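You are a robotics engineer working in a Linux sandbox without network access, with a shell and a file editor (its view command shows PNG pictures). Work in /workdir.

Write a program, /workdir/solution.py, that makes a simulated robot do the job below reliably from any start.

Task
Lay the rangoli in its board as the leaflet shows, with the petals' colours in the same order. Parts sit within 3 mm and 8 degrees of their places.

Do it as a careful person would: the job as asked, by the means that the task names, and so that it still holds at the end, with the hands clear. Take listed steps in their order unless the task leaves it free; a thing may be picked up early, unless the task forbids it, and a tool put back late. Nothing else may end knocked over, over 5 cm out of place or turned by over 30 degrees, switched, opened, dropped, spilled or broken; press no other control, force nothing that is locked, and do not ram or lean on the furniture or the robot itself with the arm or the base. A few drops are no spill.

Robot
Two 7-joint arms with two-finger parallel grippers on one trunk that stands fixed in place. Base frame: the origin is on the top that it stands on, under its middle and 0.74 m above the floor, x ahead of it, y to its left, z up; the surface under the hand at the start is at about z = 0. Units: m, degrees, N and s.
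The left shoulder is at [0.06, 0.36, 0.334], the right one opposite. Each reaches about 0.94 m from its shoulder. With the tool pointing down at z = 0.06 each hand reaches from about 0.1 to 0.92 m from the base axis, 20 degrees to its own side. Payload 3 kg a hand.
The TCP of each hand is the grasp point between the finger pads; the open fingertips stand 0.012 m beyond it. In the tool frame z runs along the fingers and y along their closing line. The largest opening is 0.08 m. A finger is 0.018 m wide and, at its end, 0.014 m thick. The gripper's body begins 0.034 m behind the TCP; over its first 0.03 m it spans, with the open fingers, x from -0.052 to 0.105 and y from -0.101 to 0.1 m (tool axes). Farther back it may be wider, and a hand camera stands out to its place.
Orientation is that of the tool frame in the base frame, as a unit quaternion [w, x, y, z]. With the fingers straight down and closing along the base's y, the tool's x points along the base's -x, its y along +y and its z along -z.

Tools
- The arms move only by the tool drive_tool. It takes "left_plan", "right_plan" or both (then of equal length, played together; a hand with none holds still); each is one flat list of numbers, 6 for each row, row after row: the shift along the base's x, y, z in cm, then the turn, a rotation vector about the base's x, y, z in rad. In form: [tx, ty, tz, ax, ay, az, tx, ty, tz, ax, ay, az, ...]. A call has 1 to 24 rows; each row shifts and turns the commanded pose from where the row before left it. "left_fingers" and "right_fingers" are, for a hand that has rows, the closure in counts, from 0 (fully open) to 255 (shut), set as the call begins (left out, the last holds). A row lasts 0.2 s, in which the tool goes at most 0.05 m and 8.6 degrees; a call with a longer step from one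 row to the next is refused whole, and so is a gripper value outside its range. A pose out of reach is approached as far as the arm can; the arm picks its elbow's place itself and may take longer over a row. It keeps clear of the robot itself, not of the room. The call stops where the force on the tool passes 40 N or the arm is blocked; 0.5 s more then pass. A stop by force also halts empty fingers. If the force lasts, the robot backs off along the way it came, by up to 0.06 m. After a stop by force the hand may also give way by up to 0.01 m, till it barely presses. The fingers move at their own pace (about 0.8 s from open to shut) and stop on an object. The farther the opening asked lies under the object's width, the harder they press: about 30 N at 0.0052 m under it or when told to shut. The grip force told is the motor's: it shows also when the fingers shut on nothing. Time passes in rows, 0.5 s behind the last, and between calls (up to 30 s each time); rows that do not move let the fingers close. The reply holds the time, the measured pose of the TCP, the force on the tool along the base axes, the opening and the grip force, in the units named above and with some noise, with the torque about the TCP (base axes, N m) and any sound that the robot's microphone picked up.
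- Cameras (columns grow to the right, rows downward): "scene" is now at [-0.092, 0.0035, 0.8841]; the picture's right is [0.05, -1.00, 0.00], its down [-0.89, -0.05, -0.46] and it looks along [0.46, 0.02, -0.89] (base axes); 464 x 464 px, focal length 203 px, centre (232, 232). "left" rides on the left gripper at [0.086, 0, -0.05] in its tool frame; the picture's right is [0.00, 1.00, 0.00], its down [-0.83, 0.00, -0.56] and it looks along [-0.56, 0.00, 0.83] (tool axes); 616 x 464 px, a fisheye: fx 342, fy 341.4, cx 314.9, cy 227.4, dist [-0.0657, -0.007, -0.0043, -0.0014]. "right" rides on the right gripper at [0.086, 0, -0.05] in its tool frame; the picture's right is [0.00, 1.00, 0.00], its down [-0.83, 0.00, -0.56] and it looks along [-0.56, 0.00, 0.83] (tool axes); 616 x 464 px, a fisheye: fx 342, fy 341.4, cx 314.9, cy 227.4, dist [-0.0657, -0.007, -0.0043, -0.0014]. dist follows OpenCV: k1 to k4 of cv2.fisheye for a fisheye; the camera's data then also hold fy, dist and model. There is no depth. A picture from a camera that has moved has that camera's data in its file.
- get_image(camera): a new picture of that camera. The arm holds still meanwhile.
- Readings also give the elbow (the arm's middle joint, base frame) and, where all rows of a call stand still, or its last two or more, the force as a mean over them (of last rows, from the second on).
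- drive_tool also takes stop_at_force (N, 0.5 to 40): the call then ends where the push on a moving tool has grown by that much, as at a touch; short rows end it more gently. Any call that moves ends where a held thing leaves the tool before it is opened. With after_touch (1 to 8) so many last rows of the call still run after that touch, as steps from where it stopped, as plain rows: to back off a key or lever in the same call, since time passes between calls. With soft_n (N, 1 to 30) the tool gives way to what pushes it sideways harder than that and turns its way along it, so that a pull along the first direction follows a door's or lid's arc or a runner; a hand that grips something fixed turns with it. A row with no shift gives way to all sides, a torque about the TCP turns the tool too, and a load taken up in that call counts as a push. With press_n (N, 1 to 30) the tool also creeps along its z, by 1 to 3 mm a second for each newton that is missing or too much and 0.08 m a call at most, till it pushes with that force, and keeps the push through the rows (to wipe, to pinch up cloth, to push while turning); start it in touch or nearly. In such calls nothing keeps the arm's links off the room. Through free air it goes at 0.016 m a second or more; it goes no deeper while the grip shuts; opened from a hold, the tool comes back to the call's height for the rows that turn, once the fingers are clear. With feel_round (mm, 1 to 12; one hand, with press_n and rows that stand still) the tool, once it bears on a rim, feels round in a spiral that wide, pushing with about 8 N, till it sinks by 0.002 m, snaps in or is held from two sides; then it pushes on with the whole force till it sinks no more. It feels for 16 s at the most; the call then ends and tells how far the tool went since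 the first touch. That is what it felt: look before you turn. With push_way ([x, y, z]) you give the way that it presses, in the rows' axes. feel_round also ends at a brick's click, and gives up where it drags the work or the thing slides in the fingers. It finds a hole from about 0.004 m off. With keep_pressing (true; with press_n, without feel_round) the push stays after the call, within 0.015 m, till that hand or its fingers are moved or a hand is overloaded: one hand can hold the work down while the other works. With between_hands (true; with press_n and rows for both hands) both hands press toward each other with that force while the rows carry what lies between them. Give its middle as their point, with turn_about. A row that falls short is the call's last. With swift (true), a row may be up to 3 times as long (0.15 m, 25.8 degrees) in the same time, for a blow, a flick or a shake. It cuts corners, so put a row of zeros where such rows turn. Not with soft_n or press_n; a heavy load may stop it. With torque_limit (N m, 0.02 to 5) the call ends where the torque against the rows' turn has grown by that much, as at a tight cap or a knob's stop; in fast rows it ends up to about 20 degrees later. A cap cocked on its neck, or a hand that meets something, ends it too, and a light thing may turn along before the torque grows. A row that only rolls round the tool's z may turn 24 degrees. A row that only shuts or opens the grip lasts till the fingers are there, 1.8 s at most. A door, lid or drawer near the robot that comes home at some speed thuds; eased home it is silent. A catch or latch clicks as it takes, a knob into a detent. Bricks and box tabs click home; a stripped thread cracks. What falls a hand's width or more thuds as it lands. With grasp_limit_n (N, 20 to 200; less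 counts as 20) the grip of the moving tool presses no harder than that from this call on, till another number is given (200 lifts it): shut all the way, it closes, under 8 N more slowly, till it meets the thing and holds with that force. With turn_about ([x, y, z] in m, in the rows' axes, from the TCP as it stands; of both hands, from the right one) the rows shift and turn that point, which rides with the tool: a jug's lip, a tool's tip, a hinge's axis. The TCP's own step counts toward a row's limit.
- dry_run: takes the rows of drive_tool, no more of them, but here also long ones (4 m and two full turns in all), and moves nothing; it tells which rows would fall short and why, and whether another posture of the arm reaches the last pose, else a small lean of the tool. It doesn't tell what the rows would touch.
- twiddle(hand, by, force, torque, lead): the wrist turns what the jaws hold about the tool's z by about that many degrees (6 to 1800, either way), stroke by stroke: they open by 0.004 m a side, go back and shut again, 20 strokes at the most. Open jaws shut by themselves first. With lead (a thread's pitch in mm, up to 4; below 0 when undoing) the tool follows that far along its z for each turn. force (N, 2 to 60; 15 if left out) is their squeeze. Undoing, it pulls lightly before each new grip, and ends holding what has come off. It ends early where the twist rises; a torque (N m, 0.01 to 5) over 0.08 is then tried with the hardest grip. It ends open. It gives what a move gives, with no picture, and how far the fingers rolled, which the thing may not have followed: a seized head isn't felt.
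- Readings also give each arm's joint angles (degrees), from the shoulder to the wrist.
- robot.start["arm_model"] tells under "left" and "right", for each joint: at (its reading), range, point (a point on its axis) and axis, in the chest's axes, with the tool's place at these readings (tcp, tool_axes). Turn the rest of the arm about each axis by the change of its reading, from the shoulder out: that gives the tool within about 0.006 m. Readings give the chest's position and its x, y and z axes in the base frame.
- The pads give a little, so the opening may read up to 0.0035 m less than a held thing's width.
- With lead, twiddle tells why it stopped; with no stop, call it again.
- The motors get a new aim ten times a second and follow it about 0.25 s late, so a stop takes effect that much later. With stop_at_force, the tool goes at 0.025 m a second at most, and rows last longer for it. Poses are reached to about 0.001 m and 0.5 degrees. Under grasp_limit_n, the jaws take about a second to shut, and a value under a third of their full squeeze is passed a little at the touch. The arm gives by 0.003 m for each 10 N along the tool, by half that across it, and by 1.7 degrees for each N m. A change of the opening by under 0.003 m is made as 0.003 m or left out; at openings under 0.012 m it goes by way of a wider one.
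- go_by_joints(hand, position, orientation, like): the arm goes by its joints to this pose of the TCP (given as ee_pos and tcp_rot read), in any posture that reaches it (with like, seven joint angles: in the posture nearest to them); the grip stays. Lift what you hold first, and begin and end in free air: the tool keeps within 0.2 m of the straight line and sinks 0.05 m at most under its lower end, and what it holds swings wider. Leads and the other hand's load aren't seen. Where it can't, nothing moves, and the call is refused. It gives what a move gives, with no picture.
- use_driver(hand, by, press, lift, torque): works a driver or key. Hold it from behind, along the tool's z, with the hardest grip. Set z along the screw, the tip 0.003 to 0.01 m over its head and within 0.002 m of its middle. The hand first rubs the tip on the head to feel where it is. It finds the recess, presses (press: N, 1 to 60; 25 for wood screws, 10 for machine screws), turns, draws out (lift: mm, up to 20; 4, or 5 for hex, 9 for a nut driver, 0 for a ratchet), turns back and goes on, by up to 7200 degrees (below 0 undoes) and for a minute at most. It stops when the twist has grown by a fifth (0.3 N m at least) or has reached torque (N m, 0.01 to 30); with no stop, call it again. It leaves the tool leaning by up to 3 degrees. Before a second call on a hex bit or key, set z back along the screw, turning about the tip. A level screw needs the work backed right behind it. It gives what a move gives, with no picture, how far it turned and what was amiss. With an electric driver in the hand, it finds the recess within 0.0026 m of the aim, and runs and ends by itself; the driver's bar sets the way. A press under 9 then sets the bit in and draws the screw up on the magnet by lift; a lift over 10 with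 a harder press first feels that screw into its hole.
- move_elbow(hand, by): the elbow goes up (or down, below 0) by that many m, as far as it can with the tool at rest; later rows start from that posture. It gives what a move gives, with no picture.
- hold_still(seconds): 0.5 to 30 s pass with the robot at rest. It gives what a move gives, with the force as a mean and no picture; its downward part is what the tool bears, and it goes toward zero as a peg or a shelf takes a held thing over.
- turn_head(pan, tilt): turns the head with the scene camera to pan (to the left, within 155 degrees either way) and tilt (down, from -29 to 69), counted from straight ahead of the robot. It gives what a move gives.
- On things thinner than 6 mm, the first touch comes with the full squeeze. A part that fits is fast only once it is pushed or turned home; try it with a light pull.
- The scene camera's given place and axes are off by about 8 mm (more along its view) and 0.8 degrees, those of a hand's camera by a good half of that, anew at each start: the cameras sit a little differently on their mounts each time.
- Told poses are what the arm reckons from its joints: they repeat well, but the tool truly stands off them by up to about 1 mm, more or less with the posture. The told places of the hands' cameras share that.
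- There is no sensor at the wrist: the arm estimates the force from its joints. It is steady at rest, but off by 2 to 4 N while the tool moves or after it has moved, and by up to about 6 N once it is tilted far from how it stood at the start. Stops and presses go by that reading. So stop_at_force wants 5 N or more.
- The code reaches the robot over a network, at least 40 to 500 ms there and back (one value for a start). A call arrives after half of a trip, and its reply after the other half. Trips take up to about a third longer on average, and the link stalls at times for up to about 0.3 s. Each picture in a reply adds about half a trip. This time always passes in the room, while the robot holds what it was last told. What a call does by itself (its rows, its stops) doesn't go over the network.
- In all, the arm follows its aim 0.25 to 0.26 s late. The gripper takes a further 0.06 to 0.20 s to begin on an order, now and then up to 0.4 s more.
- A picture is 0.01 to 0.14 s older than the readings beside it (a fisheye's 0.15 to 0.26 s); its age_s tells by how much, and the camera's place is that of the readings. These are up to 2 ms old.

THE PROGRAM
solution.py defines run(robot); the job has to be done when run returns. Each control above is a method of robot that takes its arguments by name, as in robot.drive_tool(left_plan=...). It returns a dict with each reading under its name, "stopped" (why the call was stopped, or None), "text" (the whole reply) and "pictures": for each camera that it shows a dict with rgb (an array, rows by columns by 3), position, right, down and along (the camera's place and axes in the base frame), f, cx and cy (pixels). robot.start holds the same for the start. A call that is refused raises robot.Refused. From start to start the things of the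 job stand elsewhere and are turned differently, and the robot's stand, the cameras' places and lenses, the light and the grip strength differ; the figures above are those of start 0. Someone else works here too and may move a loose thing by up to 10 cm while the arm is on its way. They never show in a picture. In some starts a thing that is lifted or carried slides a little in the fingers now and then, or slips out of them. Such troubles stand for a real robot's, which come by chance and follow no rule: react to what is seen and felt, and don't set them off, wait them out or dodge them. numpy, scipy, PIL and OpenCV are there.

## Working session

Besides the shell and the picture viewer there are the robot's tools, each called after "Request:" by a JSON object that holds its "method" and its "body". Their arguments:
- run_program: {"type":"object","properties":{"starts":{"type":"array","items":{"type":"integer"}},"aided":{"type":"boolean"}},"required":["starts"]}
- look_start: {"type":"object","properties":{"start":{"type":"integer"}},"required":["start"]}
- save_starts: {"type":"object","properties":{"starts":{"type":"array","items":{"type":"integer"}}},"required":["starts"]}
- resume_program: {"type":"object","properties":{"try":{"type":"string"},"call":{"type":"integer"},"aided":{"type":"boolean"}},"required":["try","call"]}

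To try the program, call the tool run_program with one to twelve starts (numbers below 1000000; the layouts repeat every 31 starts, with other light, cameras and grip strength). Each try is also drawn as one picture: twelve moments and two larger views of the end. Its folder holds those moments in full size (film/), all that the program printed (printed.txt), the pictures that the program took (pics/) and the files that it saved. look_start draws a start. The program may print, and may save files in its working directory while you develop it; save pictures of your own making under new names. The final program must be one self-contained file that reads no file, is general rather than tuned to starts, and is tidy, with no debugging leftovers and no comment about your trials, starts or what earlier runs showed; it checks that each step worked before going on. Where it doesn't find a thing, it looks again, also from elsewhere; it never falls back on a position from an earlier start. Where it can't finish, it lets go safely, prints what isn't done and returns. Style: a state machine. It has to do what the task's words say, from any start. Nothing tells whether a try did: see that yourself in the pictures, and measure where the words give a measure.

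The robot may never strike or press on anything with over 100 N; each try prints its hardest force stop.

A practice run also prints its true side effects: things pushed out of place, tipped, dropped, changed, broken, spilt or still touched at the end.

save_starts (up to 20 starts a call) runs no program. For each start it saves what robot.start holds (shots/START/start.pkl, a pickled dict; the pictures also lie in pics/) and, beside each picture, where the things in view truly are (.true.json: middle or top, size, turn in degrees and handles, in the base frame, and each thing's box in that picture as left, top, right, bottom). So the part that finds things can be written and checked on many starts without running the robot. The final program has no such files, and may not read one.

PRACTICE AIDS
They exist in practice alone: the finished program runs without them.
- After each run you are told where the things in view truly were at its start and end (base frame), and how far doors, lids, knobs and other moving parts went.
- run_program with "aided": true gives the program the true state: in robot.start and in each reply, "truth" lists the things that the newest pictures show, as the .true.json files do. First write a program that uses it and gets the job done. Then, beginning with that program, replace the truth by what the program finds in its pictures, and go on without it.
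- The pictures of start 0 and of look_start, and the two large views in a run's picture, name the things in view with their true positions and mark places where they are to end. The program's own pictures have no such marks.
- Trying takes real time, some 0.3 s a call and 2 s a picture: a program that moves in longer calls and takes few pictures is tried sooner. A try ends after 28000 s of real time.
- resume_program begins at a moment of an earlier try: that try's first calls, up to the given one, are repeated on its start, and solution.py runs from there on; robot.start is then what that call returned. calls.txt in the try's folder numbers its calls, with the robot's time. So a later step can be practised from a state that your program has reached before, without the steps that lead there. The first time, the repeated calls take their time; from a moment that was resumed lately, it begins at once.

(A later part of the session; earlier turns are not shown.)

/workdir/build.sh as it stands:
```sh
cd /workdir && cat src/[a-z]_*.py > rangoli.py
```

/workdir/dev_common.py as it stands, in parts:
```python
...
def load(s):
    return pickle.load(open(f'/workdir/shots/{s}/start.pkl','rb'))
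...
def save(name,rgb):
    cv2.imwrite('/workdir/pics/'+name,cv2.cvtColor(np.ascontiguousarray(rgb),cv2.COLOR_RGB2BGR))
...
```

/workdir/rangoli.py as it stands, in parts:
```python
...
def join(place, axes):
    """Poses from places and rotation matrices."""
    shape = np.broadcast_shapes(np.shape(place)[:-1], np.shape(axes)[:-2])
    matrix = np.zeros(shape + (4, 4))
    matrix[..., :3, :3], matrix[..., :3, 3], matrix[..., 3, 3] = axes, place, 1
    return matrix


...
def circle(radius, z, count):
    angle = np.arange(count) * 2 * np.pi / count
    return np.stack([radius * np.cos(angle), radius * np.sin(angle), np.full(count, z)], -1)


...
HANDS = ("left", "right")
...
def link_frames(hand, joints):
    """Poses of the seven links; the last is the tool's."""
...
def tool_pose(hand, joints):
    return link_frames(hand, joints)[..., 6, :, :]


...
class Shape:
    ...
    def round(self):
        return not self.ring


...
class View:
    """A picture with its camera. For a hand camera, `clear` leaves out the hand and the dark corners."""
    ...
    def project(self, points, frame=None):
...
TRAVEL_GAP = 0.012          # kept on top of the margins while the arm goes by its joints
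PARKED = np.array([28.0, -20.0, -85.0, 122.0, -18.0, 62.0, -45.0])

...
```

```bash
cd /workdir && sed -i 's/PARKED = np.array(\[28.0, -20.0, -85.0, 122.0, -18.0, 62.0, -45.0\])/PARKED = np.array([28.0, -22.0, -82.0, 112.0, -22.0, 70.0, -45.0])/' src/e_planner.py && sh build.sh && python -c "
from rangoli import *
np.set_printoptions(precision=3,suppress=True); print(link_frames('right',PARKED)[[2,4,6],:3,3], tool_pose('right',PARKED)[:3,2])"
cat > dev_data.py <<'EOF'
import pickle,glob,sys
from dev_plan import *
from dev_common import save
def shots(run):
    L=pickle.load(open(f'/workdir/runs/{run}/log.pkl','rb')); last=L[0][2]; out=[]
    for i,(n,kw,r) in enumerate(L):
        if n=='get_image':
            c=kw['camera']; p=r['pictures'][c]
            if c in HANDS:
                w,x,y,z=last[c+'_tcp_rot']; T=join(np.array(last[c+'_ee_pos']),Rotation.from_quat([x,y,z,w]).as_matrix())
                v=View(p,c,T,last[c+'_width'])
            else: v=View(p)
            v.tag=r.get('tag'); t=r.get('truth'); v.truth=(t['things'] if isinstance(t,dict) else t) or []; v.i=i; v.run=run; v.width=last.get(c+'_width'); out.append(v)
        if isinstance(r,dict) and 'left_ee_pos' in r: last=r
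    return out
def runs(*pats): return [p.split('/')[-2] for q in pats for p in sorted(glob.glob(f'/workdir/runs/{q}/log.pkl'))]
def u8(a): return np.clip(a,0,255).astype(np.uint8)
def sheet(name,ims,cols,scale=1):
    ims=[u8(i) for i in ims]
    if scale!=1: ims=[cv2.resize(i,None,fx=scale,fy=scale,interpolation=cv2.INTER_AREA if scale<1 else cv2.INTER_CUBIC) for i in ims]
    while len(ims)%cols: ims.append(ims[0]*0)
    save(name,np.vstack([np.hstack(ims[i:i+cols]) for i in range(0,len(ims),cols)]))
def draw(im,v,P,col=(0,255,0),r=1):
    for p in v.project(np.asarray(P)).reshape(-1,2):
        if abs(p).max()<3000: cv2.circle(im,(int(round(p[0]*8)),int(round(p[1]*8))),int(r*8),col,-1,cv2.LINE_AA,3)
EOF
python -c "
from dev_data import *
V=shots('011_start4'); print([v.tag for v in V[:20]])
def m(v):
    im=v.rgb.copy(); e=cv2.morphologyEx(v.clear,cv2.MORPH_GRADIENT,np.ones((3,3)))>0; im[e]=(0,255,0); return im
sheet('c0.png',[m(v) for v in V[1:13]],4,.75)
"
```

```text
[[ 0.003 -0.483  0.631]
 [ 0.249 -0.786  0.589]
 [ 0.319 -0.854  0.386]] [ 0.042 -0.023 -0.999]
['scene', 'board', 'board', 'board', 'survey', 'survey', 'board', 'board', 'board', 'leaflet', 'survey', 'pick', 'pick', 'x', 'pick', 'hover', 'placed', 'pick', 'hover', 'placed']
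```

View /workdir/pics/c0.png

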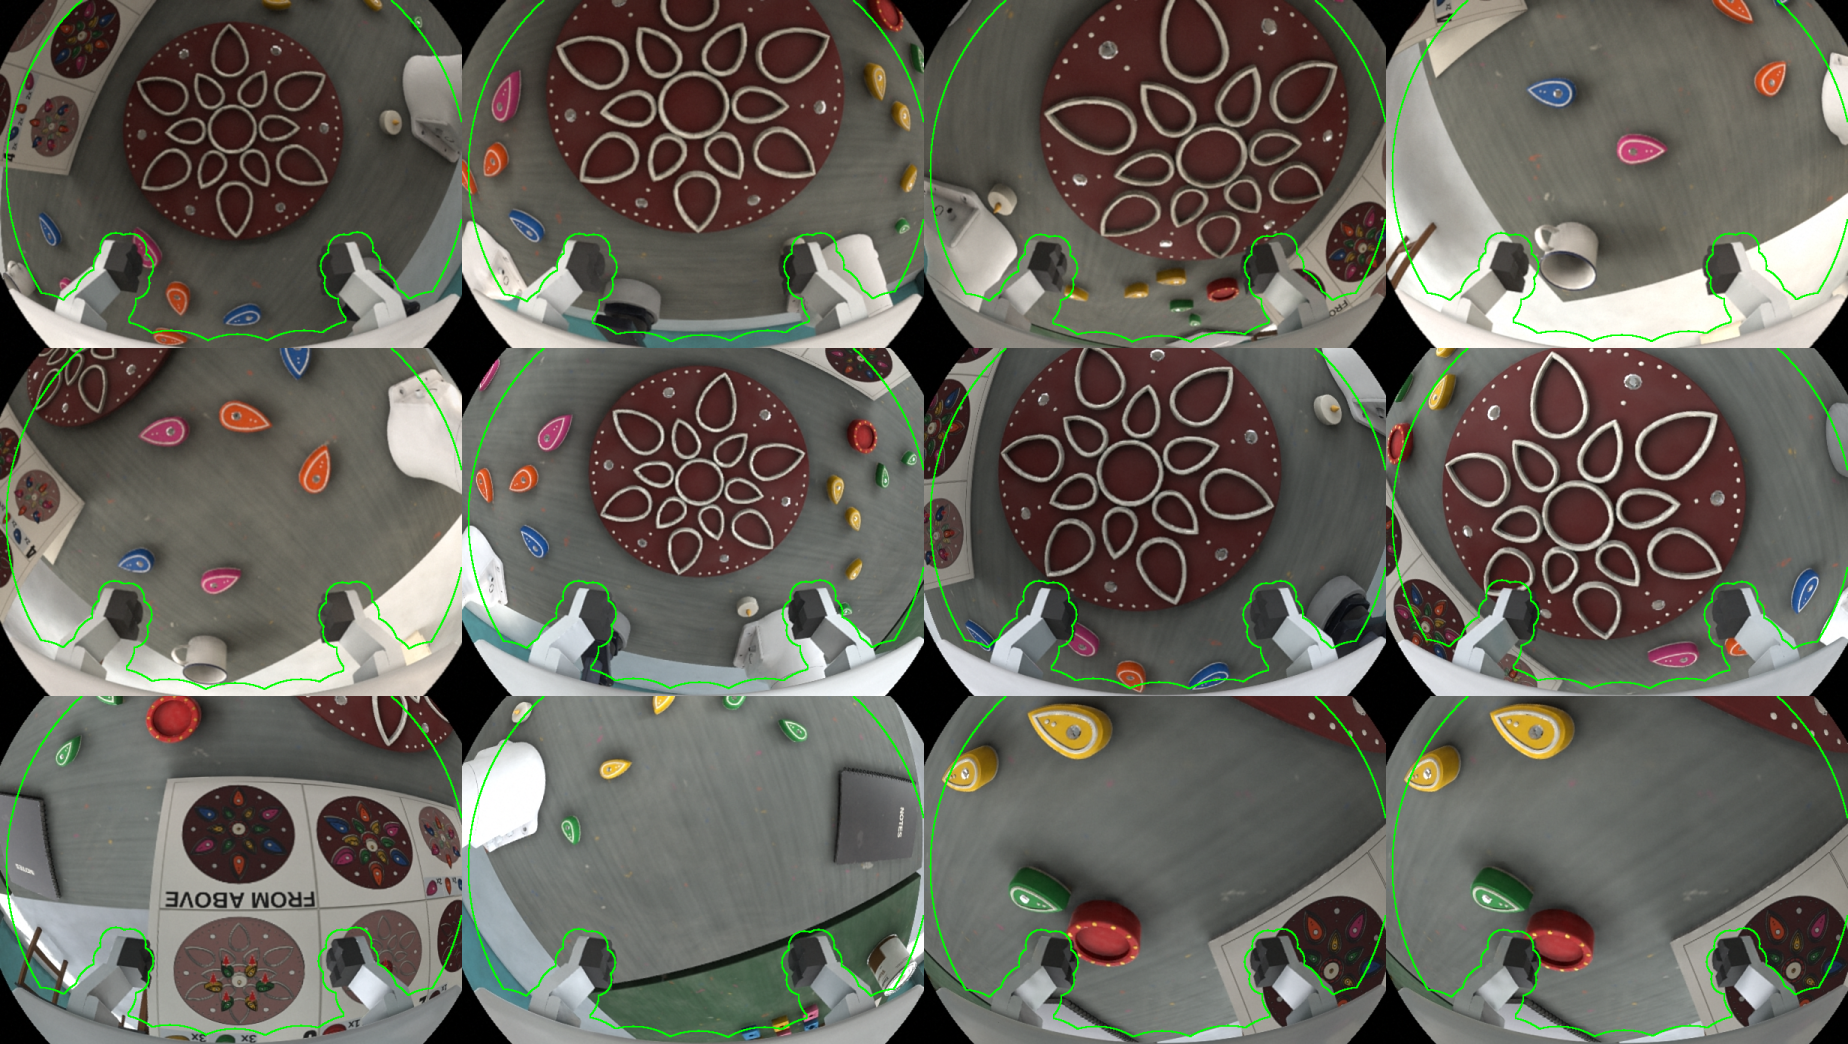

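```bash
cd /workdir && ls . src runs && cat build.sh && cat src/a_geometry.py src/b_robot.py
```

```text
.:
__pycache__
build.sh
dev_ba.py
dev_body.py
dev_common.py
dev_data.py
dev_exp.py
dev_kin.py
dev_log.py
dev_plan.py
dev_ref.py
dev_shape.py
dev_shape2.py
pics
rangoli.py
runs
shots
solution.py
src
start0

runs:
002_start1
004_start0
005_start0
006_start0
007_start0
008_start0
009_start0
010_start0
011_start1
011_start11
011_start18
011_start25
011_start28
011_start4

src:
a_geometry.py
b_robot.py
c_things.py
d_view.py
e_planner.py
g_arms.py
cd /workdir && cat src/[a-z]_*.py > rangoli.py
"""Lay a rangoli in its board as the leaflet shows.

The job is a state machine (class Job). It finds the board, calibrates the hand
cameras on the board's dots, reads the leaflet, maps the loose parts and then
lays them in the leaflet's order: dish, tea light, small petals, large petals.
Lengths are in metres, angles in degrees, poses are 4 x 4 matrices in the base frame.
"""
import time
from dataclasses import dataclass

import cv2
import numpy as np
from scipy.optimize import least_squares
from scipy.sparse.csgraph import dijkstra
from scipy.spatial.transform import Rotation


# ---------------------------------------------------------------- geometry

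def spin(axis, degrees):
    """Rotation matrices about a coordinate axis."""
    angle = np.radians(np.asarray(degrees, float))
    i, j = (axis + 1) % 3, (axis + 2) % 3
    matrix = np.zeros(angle.shape + (3, 3))
    matrix[..., axis, axis] = 1
    matrix[..., i, i] = matrix[..., j, j] = np.cos(angle)
    matrix[..., j, i] = np.sin(angle)
    matrix[..., i, j] = -np.sin(angle)
    return matrix


def join(place, axes):
    """Poses from places and rotation matrices."""
    shape = np.broadcast_shapes(np.shape(place)[:-1], np.shape(axes)[:-2])
    matrix = np.zeros(shape + (4, 4))
    matrix[..., :3, :3], matrix[..., :3, 3], matrix[..., 3, 3] = axes, place, 1
    return matrix


def pose(x=0.0, y=0.0, z=0.0, yaw=0.0, pitch=0.0, roll=0.0):
    place = np.stack(np.broadcast_arrays(x, y, z), -1)
    return join(place, spin(2, yaw) @ spin(1, pitch) @ spin(0, roll))


def carry(frame, points):
    """Points given in a frame (or in many frames), in the frame's parent."""
    return points @ np.swapaxes(frame[..., :3, :3], -1, -2) + frame[..., None, :3, 3]


def yaw_of(frame):
    return np.degrees(np.arctan2(frame[1, 0], frame[0, 0]))


def lean_of(frame):
    return np.degrees(np.arccos(np.clip(frame[2, 2], -1, 1)))


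def wrap(degrees, period=360.0):
    return (degrees + period / 2) % period - period / 2


def apart(first, second):
    """Distance of two poses as seen from above."""
    return float(np.linalg.norm(first[:2, 3] - second[:2, 3]))


def raised(frame, by):
    return pose(z=by) @ frame


def grid(*axes):
    return np.stack(np.meshgrid(*axes, indexing="ij"), -1).reshape(-1, len(axes))


def circle(radius, z, count):
    angle = np.arange(count) * 2 * np.pi / count
    return np.stack([radius * np.cos(angle), radius * np.sin(angle), np.full(count, z)], -1)


def teardrop(half_length, swell, z, count, power=1.0, shift=0.0):
    """A petal's contour, anticlockwise from its tip, which points along x."""
    t = (np.arange(count) + 0.5) * 2 * np.pi / count
    return np.stack([shift + half_length * np.cos(t), swell * np.sin(t) * np.sin(t / 2) ** power,
                     np.full(count, z)], -1)


def to_posts(points, posts):
    """Distance of points from the nearest upright cylinder (rows of x, y, radius, top)."""
    if not len(posts):
        return np.full(points.shape[:-1], np.inf)
    posts = np.asarray(posts)
    side = np.hypot(points[..., 0, None] - posts[:, 0], points[..., 1, None] - posts[:, 1]) - posts[:, 2]
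    above = points[..., 2, None] - posts[:, 3]
    return np.where((side > 0) & (above > 0), np.hypot(side, above), np.maximum(side, above)).min(-1)


def to_box(points, low, high):
    out = np.maximum(low - points, points - high)
    return np.linalg.norm(np.maximum(out, 0), axis=-1) + np.minimum(out.max(-1), 0)


# ---------------------------------------------------------------- the robot's build

HANDS = ("left", "right")
OTHER = {"left": "right", "right": "left"}
MIRROR = {"left": -1, "right": 1}
SHOULDER = {"left": np.array([0.06, 0.36, 0.334]), "right": np.array([0.06, -0.36, 0.334])}
UPPER_ARM, ELBOW_OFFSET, FOREARM, WRIST_OFFSET, TOOL_LENGTH = 0.316, 0.0825, 0.384, 0.088, 0.207
JOINT_LOW = np.array([-135, -92, -120, 25, -157, -26.5, -202.0])
JOINT_HIGH = np.array([135, 92, 120, 167.5, 157, 172, 112.0])
FULL_OPENING, FINGERTIP, FINGER_HALF_WIDTH = 0.08, 0.0124, 0.009
DOWNWARD = np.diag([-1.0, 1.0, -1.0, 1.0])          # tool axes with the camera on the -x side
CAMERA_ON_TOOL = np.array([0.086, 0.0, -0.05])
SIGHT_LINE = spin(1, -25.0)[:, 2]                   # through the middle of what the fingers leave of its picture
COLUMN_KEEP_OUT = 0.105                             # the controller keeps hands this far off an arm's column


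def beads(link, first, last, radius, count):
    return [(link, *centre, radius) for centre in np.linspace(first, last, count)]


# The body as balls: link number, centre in that link's axes, radius.
LINK_BALLS = np.array(
    beads(0, (0, 0, -0.19), (0, 0, -0.07), 0.058, 4) + beads(0, (0, -0.03, 0), (0, -0.072, 0), 0.058, 2)
    + beads(1, (0, 0.03, 0), (0, 0.072, 0), 0.058, 2) + beads(1, (0, 0, 0.08), (0, 0, 0.2), 0.058, 4)
    + beads(2, (-0.0825, 0, -0.08), (0, 0.03, 0), 0.056, 3) + [(2, 0, 0.058, 0, 0.053)]
    + beads(3, (0, -0.02, 0), (0, -0.058, 0), 0.053, 2) + beads(3, (-0.06, -0.01, 0.05), (-0.0825, 0, 0.11), 0.056, 2)
    + beads(4, (0, 0, -0.23), (0, 0.02, -0.19), 0.055, 2) + beads(4, (0, 0.065, -0.15), (0, 0.085, -0.06), 0.035, 3)
    + beads(4, (0, 0.03, 0), (0, 0.08, 0), 0.05, 2)
    + [(5, 0, -0.005, 0, 0.048)] + beads(5, (-0.088, 0, -0.04), (-0.088, 0, 0.04), 0.047, 3))
PALM_BALLS = np.array(
    [(6, 0, 0, -0.135, 0.046), (6, 0.06, 0, -0.084, 0.012), (6, 0.093, 0, -0.067, 0.024)]
    + beads(6, (0, -0.07, -0.125), (0, 0.07, -0.125), 0.028, 2)
    + beads(6, (0, -0.078, -0.082), (0, 0.078, -0.082), 0.029, 5)
    + beads(6, (0, -0.083, -0.054), (0, 0.083, -0.054), 0.022, 9)
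    + beads(6, (-0.036, 0, -0.058), (-0.036, 0, -0.075), 0.02, 2))
BODY_BALLS = np.vstack([LINK_BALLS, PALM_BALLS])
BALL_LINK, BALL_RADIUS = BODY_BALLS[:, 0].astype(int), BODY_BALLS[:, 4]
FOLDING_PAIRS = np.nonzero(BALL_LINK[None] - np.maximum(BALL_LINK, 1)[:, None] >= 3)
FINGER_BALLS = np.array([(x, y, z, 0.004) for x in (-0.006, 0.006) for y in (0.004, 0.011) for z in (0.0084, -0.001)]
                        + [(0, 0.012, -0.014, 0.01), (0, 0.015, -0.027, 0.012)])


def hand_balls(opening):
    """Palm, camera and fingers in the tool frame: rows of centre and radius."""
    finger = FINGER_BALLS + [0, opening / 2, 0, 0]
    return np.vstack([PALM_BALLS[:, 1:], finger, finger * [1, -1, 1, 1]])


def link_frames(hand, joints):
    """Poses of the seven links; the last is the tool's."""
    joints = np.asarray(joints, float)
    axes = [spin(2, MIRROR[hand] * joints[..., 0])]
    for i in range(1, 7):
        axes.append(axes[-1] @ (spin(1, joints[..., i]) if i % 2 else spin(2, MIRROR[hand] * joints[..., i])))
    shoulder = np.broadcast_to(SHOULDER[hand], joints.shape[:-1] + (3,))
    elbow = shoulder + axes[2] @ [ELBOW_OFFSET, 0, UPPER_ARM]
    wrist = elbow + axes[3] @ [-ELBOW_OFFSET, 0, FOREARM]
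    tool = wrist + axes[5] @ [-WRIST_OFFSET, 0, TOOL_LENGTH]
    return join(np.stack([shoulder, shoulder, elbow, elbow, wrist, wrist, tool], -2), np.stack(axes, -3))


def tool_pose(hand, joints):
    return link_frames(hand, joints)[..., 6, :, :]


def body_centres(hand, joints):
    frames = link_frames(hand, joints)[..., BALL_LINK, :3, :]
    local = BODY_BALLS[:, 1:4] * [1, MIRROR[hand], 1]
    return np.einsum("...nij,nj->...ni", frames[..., :3], local) + frames[..., 3]


def postures(hand, tool):
    """Joint angles that reach a tool pose: closed form, for a sweep of the last joint."""
    side, last = MIRROR[hand], np.arange(JOINT_LOW[6], JOINT_HIGH[6], 1.5)
    x6, y6, z6 = np.moveaxis(tool[:3, :3] @ spin(2, -side * last), -1, 0)
    wrist = tool[:3, 3] - TOOL_LENGTH * z6 + WRIST_OFFSET * x6 - SHOULDER[hand]
    upper, fore = np.hypot(UPPER_ARM, ELBOW_OFFSET), np.hypot(FOREARM, ELBOW_OFFSET)
    found = []
    with np.errstate(invalid="ignore", divide="ignore"):
        q4 = (np.arccos(((wrist ** 2).sum(1) - upper ** 2 - fore ** 2) / (2 * upper * fore))
              + np.arctan2(ELBOW_OFFSET, UPPER_ARM) + np.arctan2(ELBOW_OFFSET, FOREARM))
        along = ELBOW_OFFSET * np.sin(q4) + FOREARM + UPPER_ARM * np.cos(q4)
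        across = ELBOW_OFFSET * (np.cos(q4) - 1) - UPPER_ARM * np.sin(q4)
        a, b = (wrist * z6).sum(1), -(wrist * x6).sum(1)
        for branch in (-1, 1):
            q6 = np.arctan2(b, a) + branch * np.arccos(along / np.hypot(a, b))
            z4 = np.cos(q6)[:, None] * z6 - np.sin(q6)[:, None] * x6
            x4 = (wrist - along[:, None] * z4) / across[:, None]
            y4 = np.cross(z4, x4)
            q5 = np.arctan2(-(y6 * x4).sum(1), (y6 * y4).sum(1))
            z3 = np.cos(q4)[:, None] * z4 - np.sin(q4)[:, None] * x4
            x3 = np.cross(y4, z3)
            for flip in (1, -1):
                found.append(np.degrees(np.stack([
                    side * np.arctan2(flip * z3[:, 1], flip * z3[:, 0]), flip * np.arccos(z3[:, 2]),
                    side * np.arctan2(flip * y4[:, 2], -flip * x3[:, 2]), q4, side * q5,
                    (q6 + np.pi / 2) % (2 * np.pi) - np.pi / 2, np.radians(last)], -1)))
        found = np.vstack(found)
        return found[((found >= JOINT_LOW) & (found <= JOINT_HIGH)).all(1)]


def awkwardness(joints):
    """0 for an upright elbow and a plain wrist; it grows with twist and near the joints' stops."""
    room = np.minimum(joints - JOINT_LOW, JOINT_HIGH - joints)
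    return ((np.clip(1 - room / 14, 0, None) ** 2).sum(-1) * 1.5
            + np.abs(joints[..., 4]) / 60 + np.abs(joints[..., 2]) / 90)


def joint_distance(first, second):
    return np.linalg.norm((first - second) * [1.5, 1.5, 1, 1.2, 0.8, 0.8, 0.5], axis=-1) / 150


def to_trunk(points):
    """Distance from the arms' feet and the head's pole."""
    mirrored = np.concatenate([points[..., :1], np.abs(points[..., 1:2]), points[..., 2:]], -1)
    pole_x = -0.01 - 0.14 * np.clip(points[..., 2] - 0.1, 0, None)
    return np.min([to_posts(mirrored, [(0.06, 0.36, 0.072, 0.06), (0.06, 0.36, 0.06, 0.14), (0, 0, 0.05, 0.07)]),
                   to_box(mirrored, (-0.095, 0.265, 0), (0.06, 0.455, 0.03)),
                   to_box(mirrored, (-0.095, 0.295, 0), (0.05, 0.425, 0.11)),
                   to_box(points, (-0.06, -0.03, 0.07), (0.065, 0.03, 0.115)),
                   np.hypot(points[..., 0] - pole_x, points[..., 1]) - 0.03], 0)
```

```bash
cd /workdir && cat src/c_things.py src/d_view.py
```

```text
# ---------------------------------------------------------------- the things

BOARD_RADIUS, BOARD_TOP, RIM_TOP = 0.152, 0.017, 0.023
BOARD_DOTS = np.array([(radius * np.cos(angle), radius * np.sin(angle), 0.0187)
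                       for sector in np.radians(np.arange(0, 360, 60))
                       for radius, angle in [(0.102, sector), (0.140, sector)]
                       + [(0.144, sector + 0.1 * step) for step in (-3, -2, -1, 1, 2, 3)]])
DISH_FLOOR = 0.014
LEAFLET_WIDTH, LEAFLET_DEPTH, LEAFLET_HEIGHT = 0.42, 0.193, 0.265
LEAFLET_SLANT = np.degrees(np.arctan2(LEAFLET_DEPTH / 2, LEAFLET_HEIGHT))


@dataclass(frozen=True, eq=False)
class Shape:
    """A kind of part. Its frame lies in the middle of its underside, x towards a petal's tip."""
    name: str
    length: float
    width: float
    height: float
    waist: float        # where along x it is widest
    bare: float         # so much of its foot has to stand out of the fingers to go into its place
    posts: tuple        # upright cylinders that make it up: x, radius, top
    ring: float = 0.0   # distance of its pockets from the board's middle

    @property
    def round(self):
        return not self.ring


LARGE = Shape("large petal", 0.067, 0.038, 0.020, -0.011, 0.0075,
              ((-0.014, 0.0195, 0.022), (0.004, 0.0165, 0.022), (0.024, 0.009, 0.022)), 0.1055)
SMALL = Shape("small petal", 0.042, 0.024, 0.020, -0.007, 0.0075,
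              ((-0.009, 0.0123, 0.022), (0.003, 0.0103, 0.022), (0.015, 0.006, 0.022)), 0.0595)
DISH = Shape("lamp dish", 0.052, 0.052, 0.020, 0.0, 0.0075, ((0.0, 0.026, 0.022),))
LIGHT = Shape("tea light", 0.036, 0.036, 0.017, 0.0, 0.0092, ((0.0, 0.0185, 0.018), (0.0, 0.006, 0.035)))
LAYING_ORDER = (DISH, LIGHT, SMALL, LARGE)


@dataclass(eq=False)
class Part:
    shape: Shape
    colour: str
    frame: np.ndarray
    seen_from: float = 1.0      # distance of the camera that placed it

    def __str__(self):
        return f"{self.colour} {self.shape.name}"

    def posts(self):
        x, radius, top = np.array(self.shape.posts).T
        centres = carry(self.frame, np.stack([x, 0 * x, top], -1))
        return np.column_stack([centres[:, :2], radius, centres[:, 2]])

    def balls(self):
        """Its lower half as balls in its own frame."""
        return np.array([(x, 0, radius, radius) for x, radius, _ in self.shape.posts])


@dataclass(eq=False)
class Slot:
    shape: Shape
    colour: str
    on_board: np.ndarray
    part: Part = None

    def __str__(self):
        where = "in the middle" if self.shape.round else f"at {yaw_of(self.on_board):.0f} degrees"
        return f"{self.colour} {self.shape.name} {where}"

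    def takes(self, part):
        return self.part is None and (part.shape, part.colour) == (self.shape, self.colour)


class World:
    """What is known to stand on the table, and how far balls keep clear of it."""

    def __init__(self):
        self.board = None
        self.leaflet = None         # middle of its front foot; x runs to its back
        self.parts = []
        self.strangers = np.zeros((0, 4))
        self.unknown_below = LEAFLET_HEIGHT + 0.02

    def to_leaflet(self, points):
        x, y, z = np.moveaxis((points - self.leaflet[:3, 3]) @ self.leaflet[:3, :3], -1, 0)
        slant = np.radians(LEAFLET_SLANT)
        face = (np.abs(x - LEAFLET_DEPTH / 2) - LEAFLET_DEPTH / 2) * np.cos(slant) + z * np.sin(slant)
        face, edge = np.maximum(face, z - LEAFLET_HEIGHT), np.abs(y) - LEAFLET_WIDTH / 2
        return np.where((face > 0) & (edge > 0), np.hypot(face, edge), np.maximum(face, edge))

    def to_tall(self, points):
        distance = to_posts(points, self.strangers)
        return distance if self.leaflet is None else np.minimum(distance, self.to_leaflet(points))

    def to_low(self, points, without=()):
        posts = [post for part in self.parts if part not in without for post in part.posts()]
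        if self.board is not None:
            posts.append((*self.board[:2, 3], BOARD_RADIUS, RIM_TOP))
        return np.minimum(to_posts(points, posts), points[..., 2] - self.unknown_below)

    def hand_gap(self, tool, balls, without=()):
        """Clearance of the hand at tool poses; below 0 it is too near to something."""
        centres, radius = carry(tool, balls[:, :3]), balls[:, 3]
        columns = np.hypot(centres[..., 0] - SHOULDER["left"][0], np.abs(centres[..., 1]) - SHOULDER["left"][1])
        pole = np.hypot(centres[..., 0], centres[..., 1]) - 0.038
        kept_out = np.minimum(np.minimum(columns - COLUMN_KEEP_OUT, pole), to_trunk(centres) - 0.004)
        margin = np.where(radius > 0.015, 0.003, 0.001)
        gap = np.min([self.to_low(centres, without) - margin, self.to_tall(centres) - 0.008, kept_out], 0)
        return (gap - radius).min(-1)

    def arm_gap(self, hand, joints, other_joints):
        """Clearance of an arm's links from the things, the trunk, each other and the other arm."""
        centres = body_centres(hand, joints)
        first, second = FOLDING_PAIRS
        folded = (np.linalg.norm(centres[..., first, :] - centres[..., second, :], axis=-1)
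                  - BALL_RADIUS[first] - BALL_RADIUS[second]).min(-1)
        outer, radius = centres[..., BALL_LINK >= 2, :], BALL_RADIUS[BALL_LINK >= 2]
        other = body_centres(OTHER[hand], other_joints)
        to_other = (np.linalg.norm(outer[..., None, :] - other, axis=-1) - BALL_RADIUS).min(-1) - 0.03
        things = np.minimum(self.to_tall(outer) - 0.02, outer[..., 2] - self.unknown_below - 0.07)
        things = np.where(BALL_LINK[BALL_LINK >= 2] < 6, things, np.inf)
        return np.minimum(folded - 0.005, (np.min([things, to_other, to_trunk(outer)], 0) - radius).min(-1))


# ---------------------------------------------------------------- pictures

class View:
    """A picture with its camera. For a hand camera, `clear` leaves out the hand and the dark corners."""

    def __init__(self, picture, hand=None, tool=None, opening=FULL_OPENING):
        u, _, v = np.linalg.svd(np.array([picture[axis] for axis in ("right", "down", "along")], float).T)
        self.told = self.frame = join(np.array(picture["position"], float), u @ v)
        self.focal = np.array([picture["f"], picture.get("fy", picture["f"])])
        self.centre = np.array([picture["cx"], picture["cy"]])
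        self.distortion = np.array(picture["dist"], float) if picture.get("model") == "fisheye" else None
        self.raw = self.rgb = np.asarray(picture["rgb"], np.float32)
        self.hand, self.tool = hand, tool
        self.clear = np.ones(self.rgb.shape[:2], np.uint8)
        if hand:
            self.clear[:] = 0
            cv2.circle(self.clear, self.centre.round().astype(int), int(0.9 * self.focal[0]), 1, -1)
            balls = hand_balls(opening)
            balls = balls[(np.abs(balls[:, 0]) < 0.02) & (balls[:, 2] > -0.06)]
            centres = carry(tool, balls[:, :3])
            for pixel, radius in zip(self.project(centres), (balls[:, 3] + 0.003) * self.scale(centres)):
                cv2.circle(self.clear, pixel.round().astype(int), int(radius), 0, -1)

    def correct(self, mount_error, gains):
        self.frame, self.rgb = self.told @ mount_error, self.raw * np.float32(gains)
        return self

    @property
    def place(self):
        return self.frame[:3, 3]

    def scale(self, points):
        """Pixels for a metre at these points."""
        return self.focal[0] / np.linalg.norm(points - self.place, axis=-1)

    def project(self, points, frame=None):
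        frame = self.frame if frame is None else frame
        local = (points - frame[:3, 3]) @ frame[:3, :3]
        if self.distortion is None:
            return self.centre + self.focal * local[..., :2] / np.maximum(local[..., 2:], 1e-3)
        off_axis = np.hypot(local[..., :1], local[..., 1:2]) + 1e-9
        angle = np.minimum(np.arctan2(off_axis, local[..., 2:]), 1.4)
        bent = angle * np.polyval([*self.distortion[::-1], 1], angle ** 2)
        return self.centre + self.focal * local[..., :2] * bent / off_axis

    def ground(self, pixels, height):
        """Where the rays of pixels come down to a height."""
        flat = (np.reshape(pixels, (-1, 1, 2)) - self.centre) / self.focal
        if self.distortion is not None:
            flat = cv2.fisheye.undistortPoints(flat, np.eye(3), self.distortion)
        rays = np.column_stack([flat[:, 0], np.ones(len(flat))]) @ self.frame[:3, :3].T
        return self.place + rays * (height - self.place[2]) / np.minimum(rays[:, 2:], -1e-3)

    def sample(self, image, points, frame=None):
        return read_pixels(image, self.project(points, frame))

    def sees(self, points, world, frame=None):
        """Whether points lie in the clear part of the picture, with nothing known in between."""
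        place = (self.frame if frame is None else frame)[:3, 3]
        between = points[..., None, :] + np.linspace(0, 0.8, 9)[:, None] * (place - points)[..., None, :]
        columns = [(*shoulder[:2], 0.07, 0.42) for shoulder in SHOULDER.values()]
        gap = np.minimum(to_trunk(between), to_posts(between, columns))
        if world.leaflet is not None:
            gap = np.minimum(gap, world.to_leaflet(between))
        return (self.sample(self.clear, points, frame) > 0) & (gap.min(-1) > 0.003)


def read_pixels(image, pixels):
    """Interpolated values of an image at pixels of any shape; 0 outside it."""
    flat = pixels.reshape(-1, 2).astype(np.float32)
    padded = np.vstack([flat, np.zeros((1000 - len(flat) % 1000, 2), np.float32)]).reshape(-1, 1000, 2)
    values = cv2.remap(image, padded, None, cv2.INTER_LINEAR).reshape(-1, *image.shape[2:])
    return values[:len(flat)].reshape(pixels.shape[:-1] + image.shape[2:])
```

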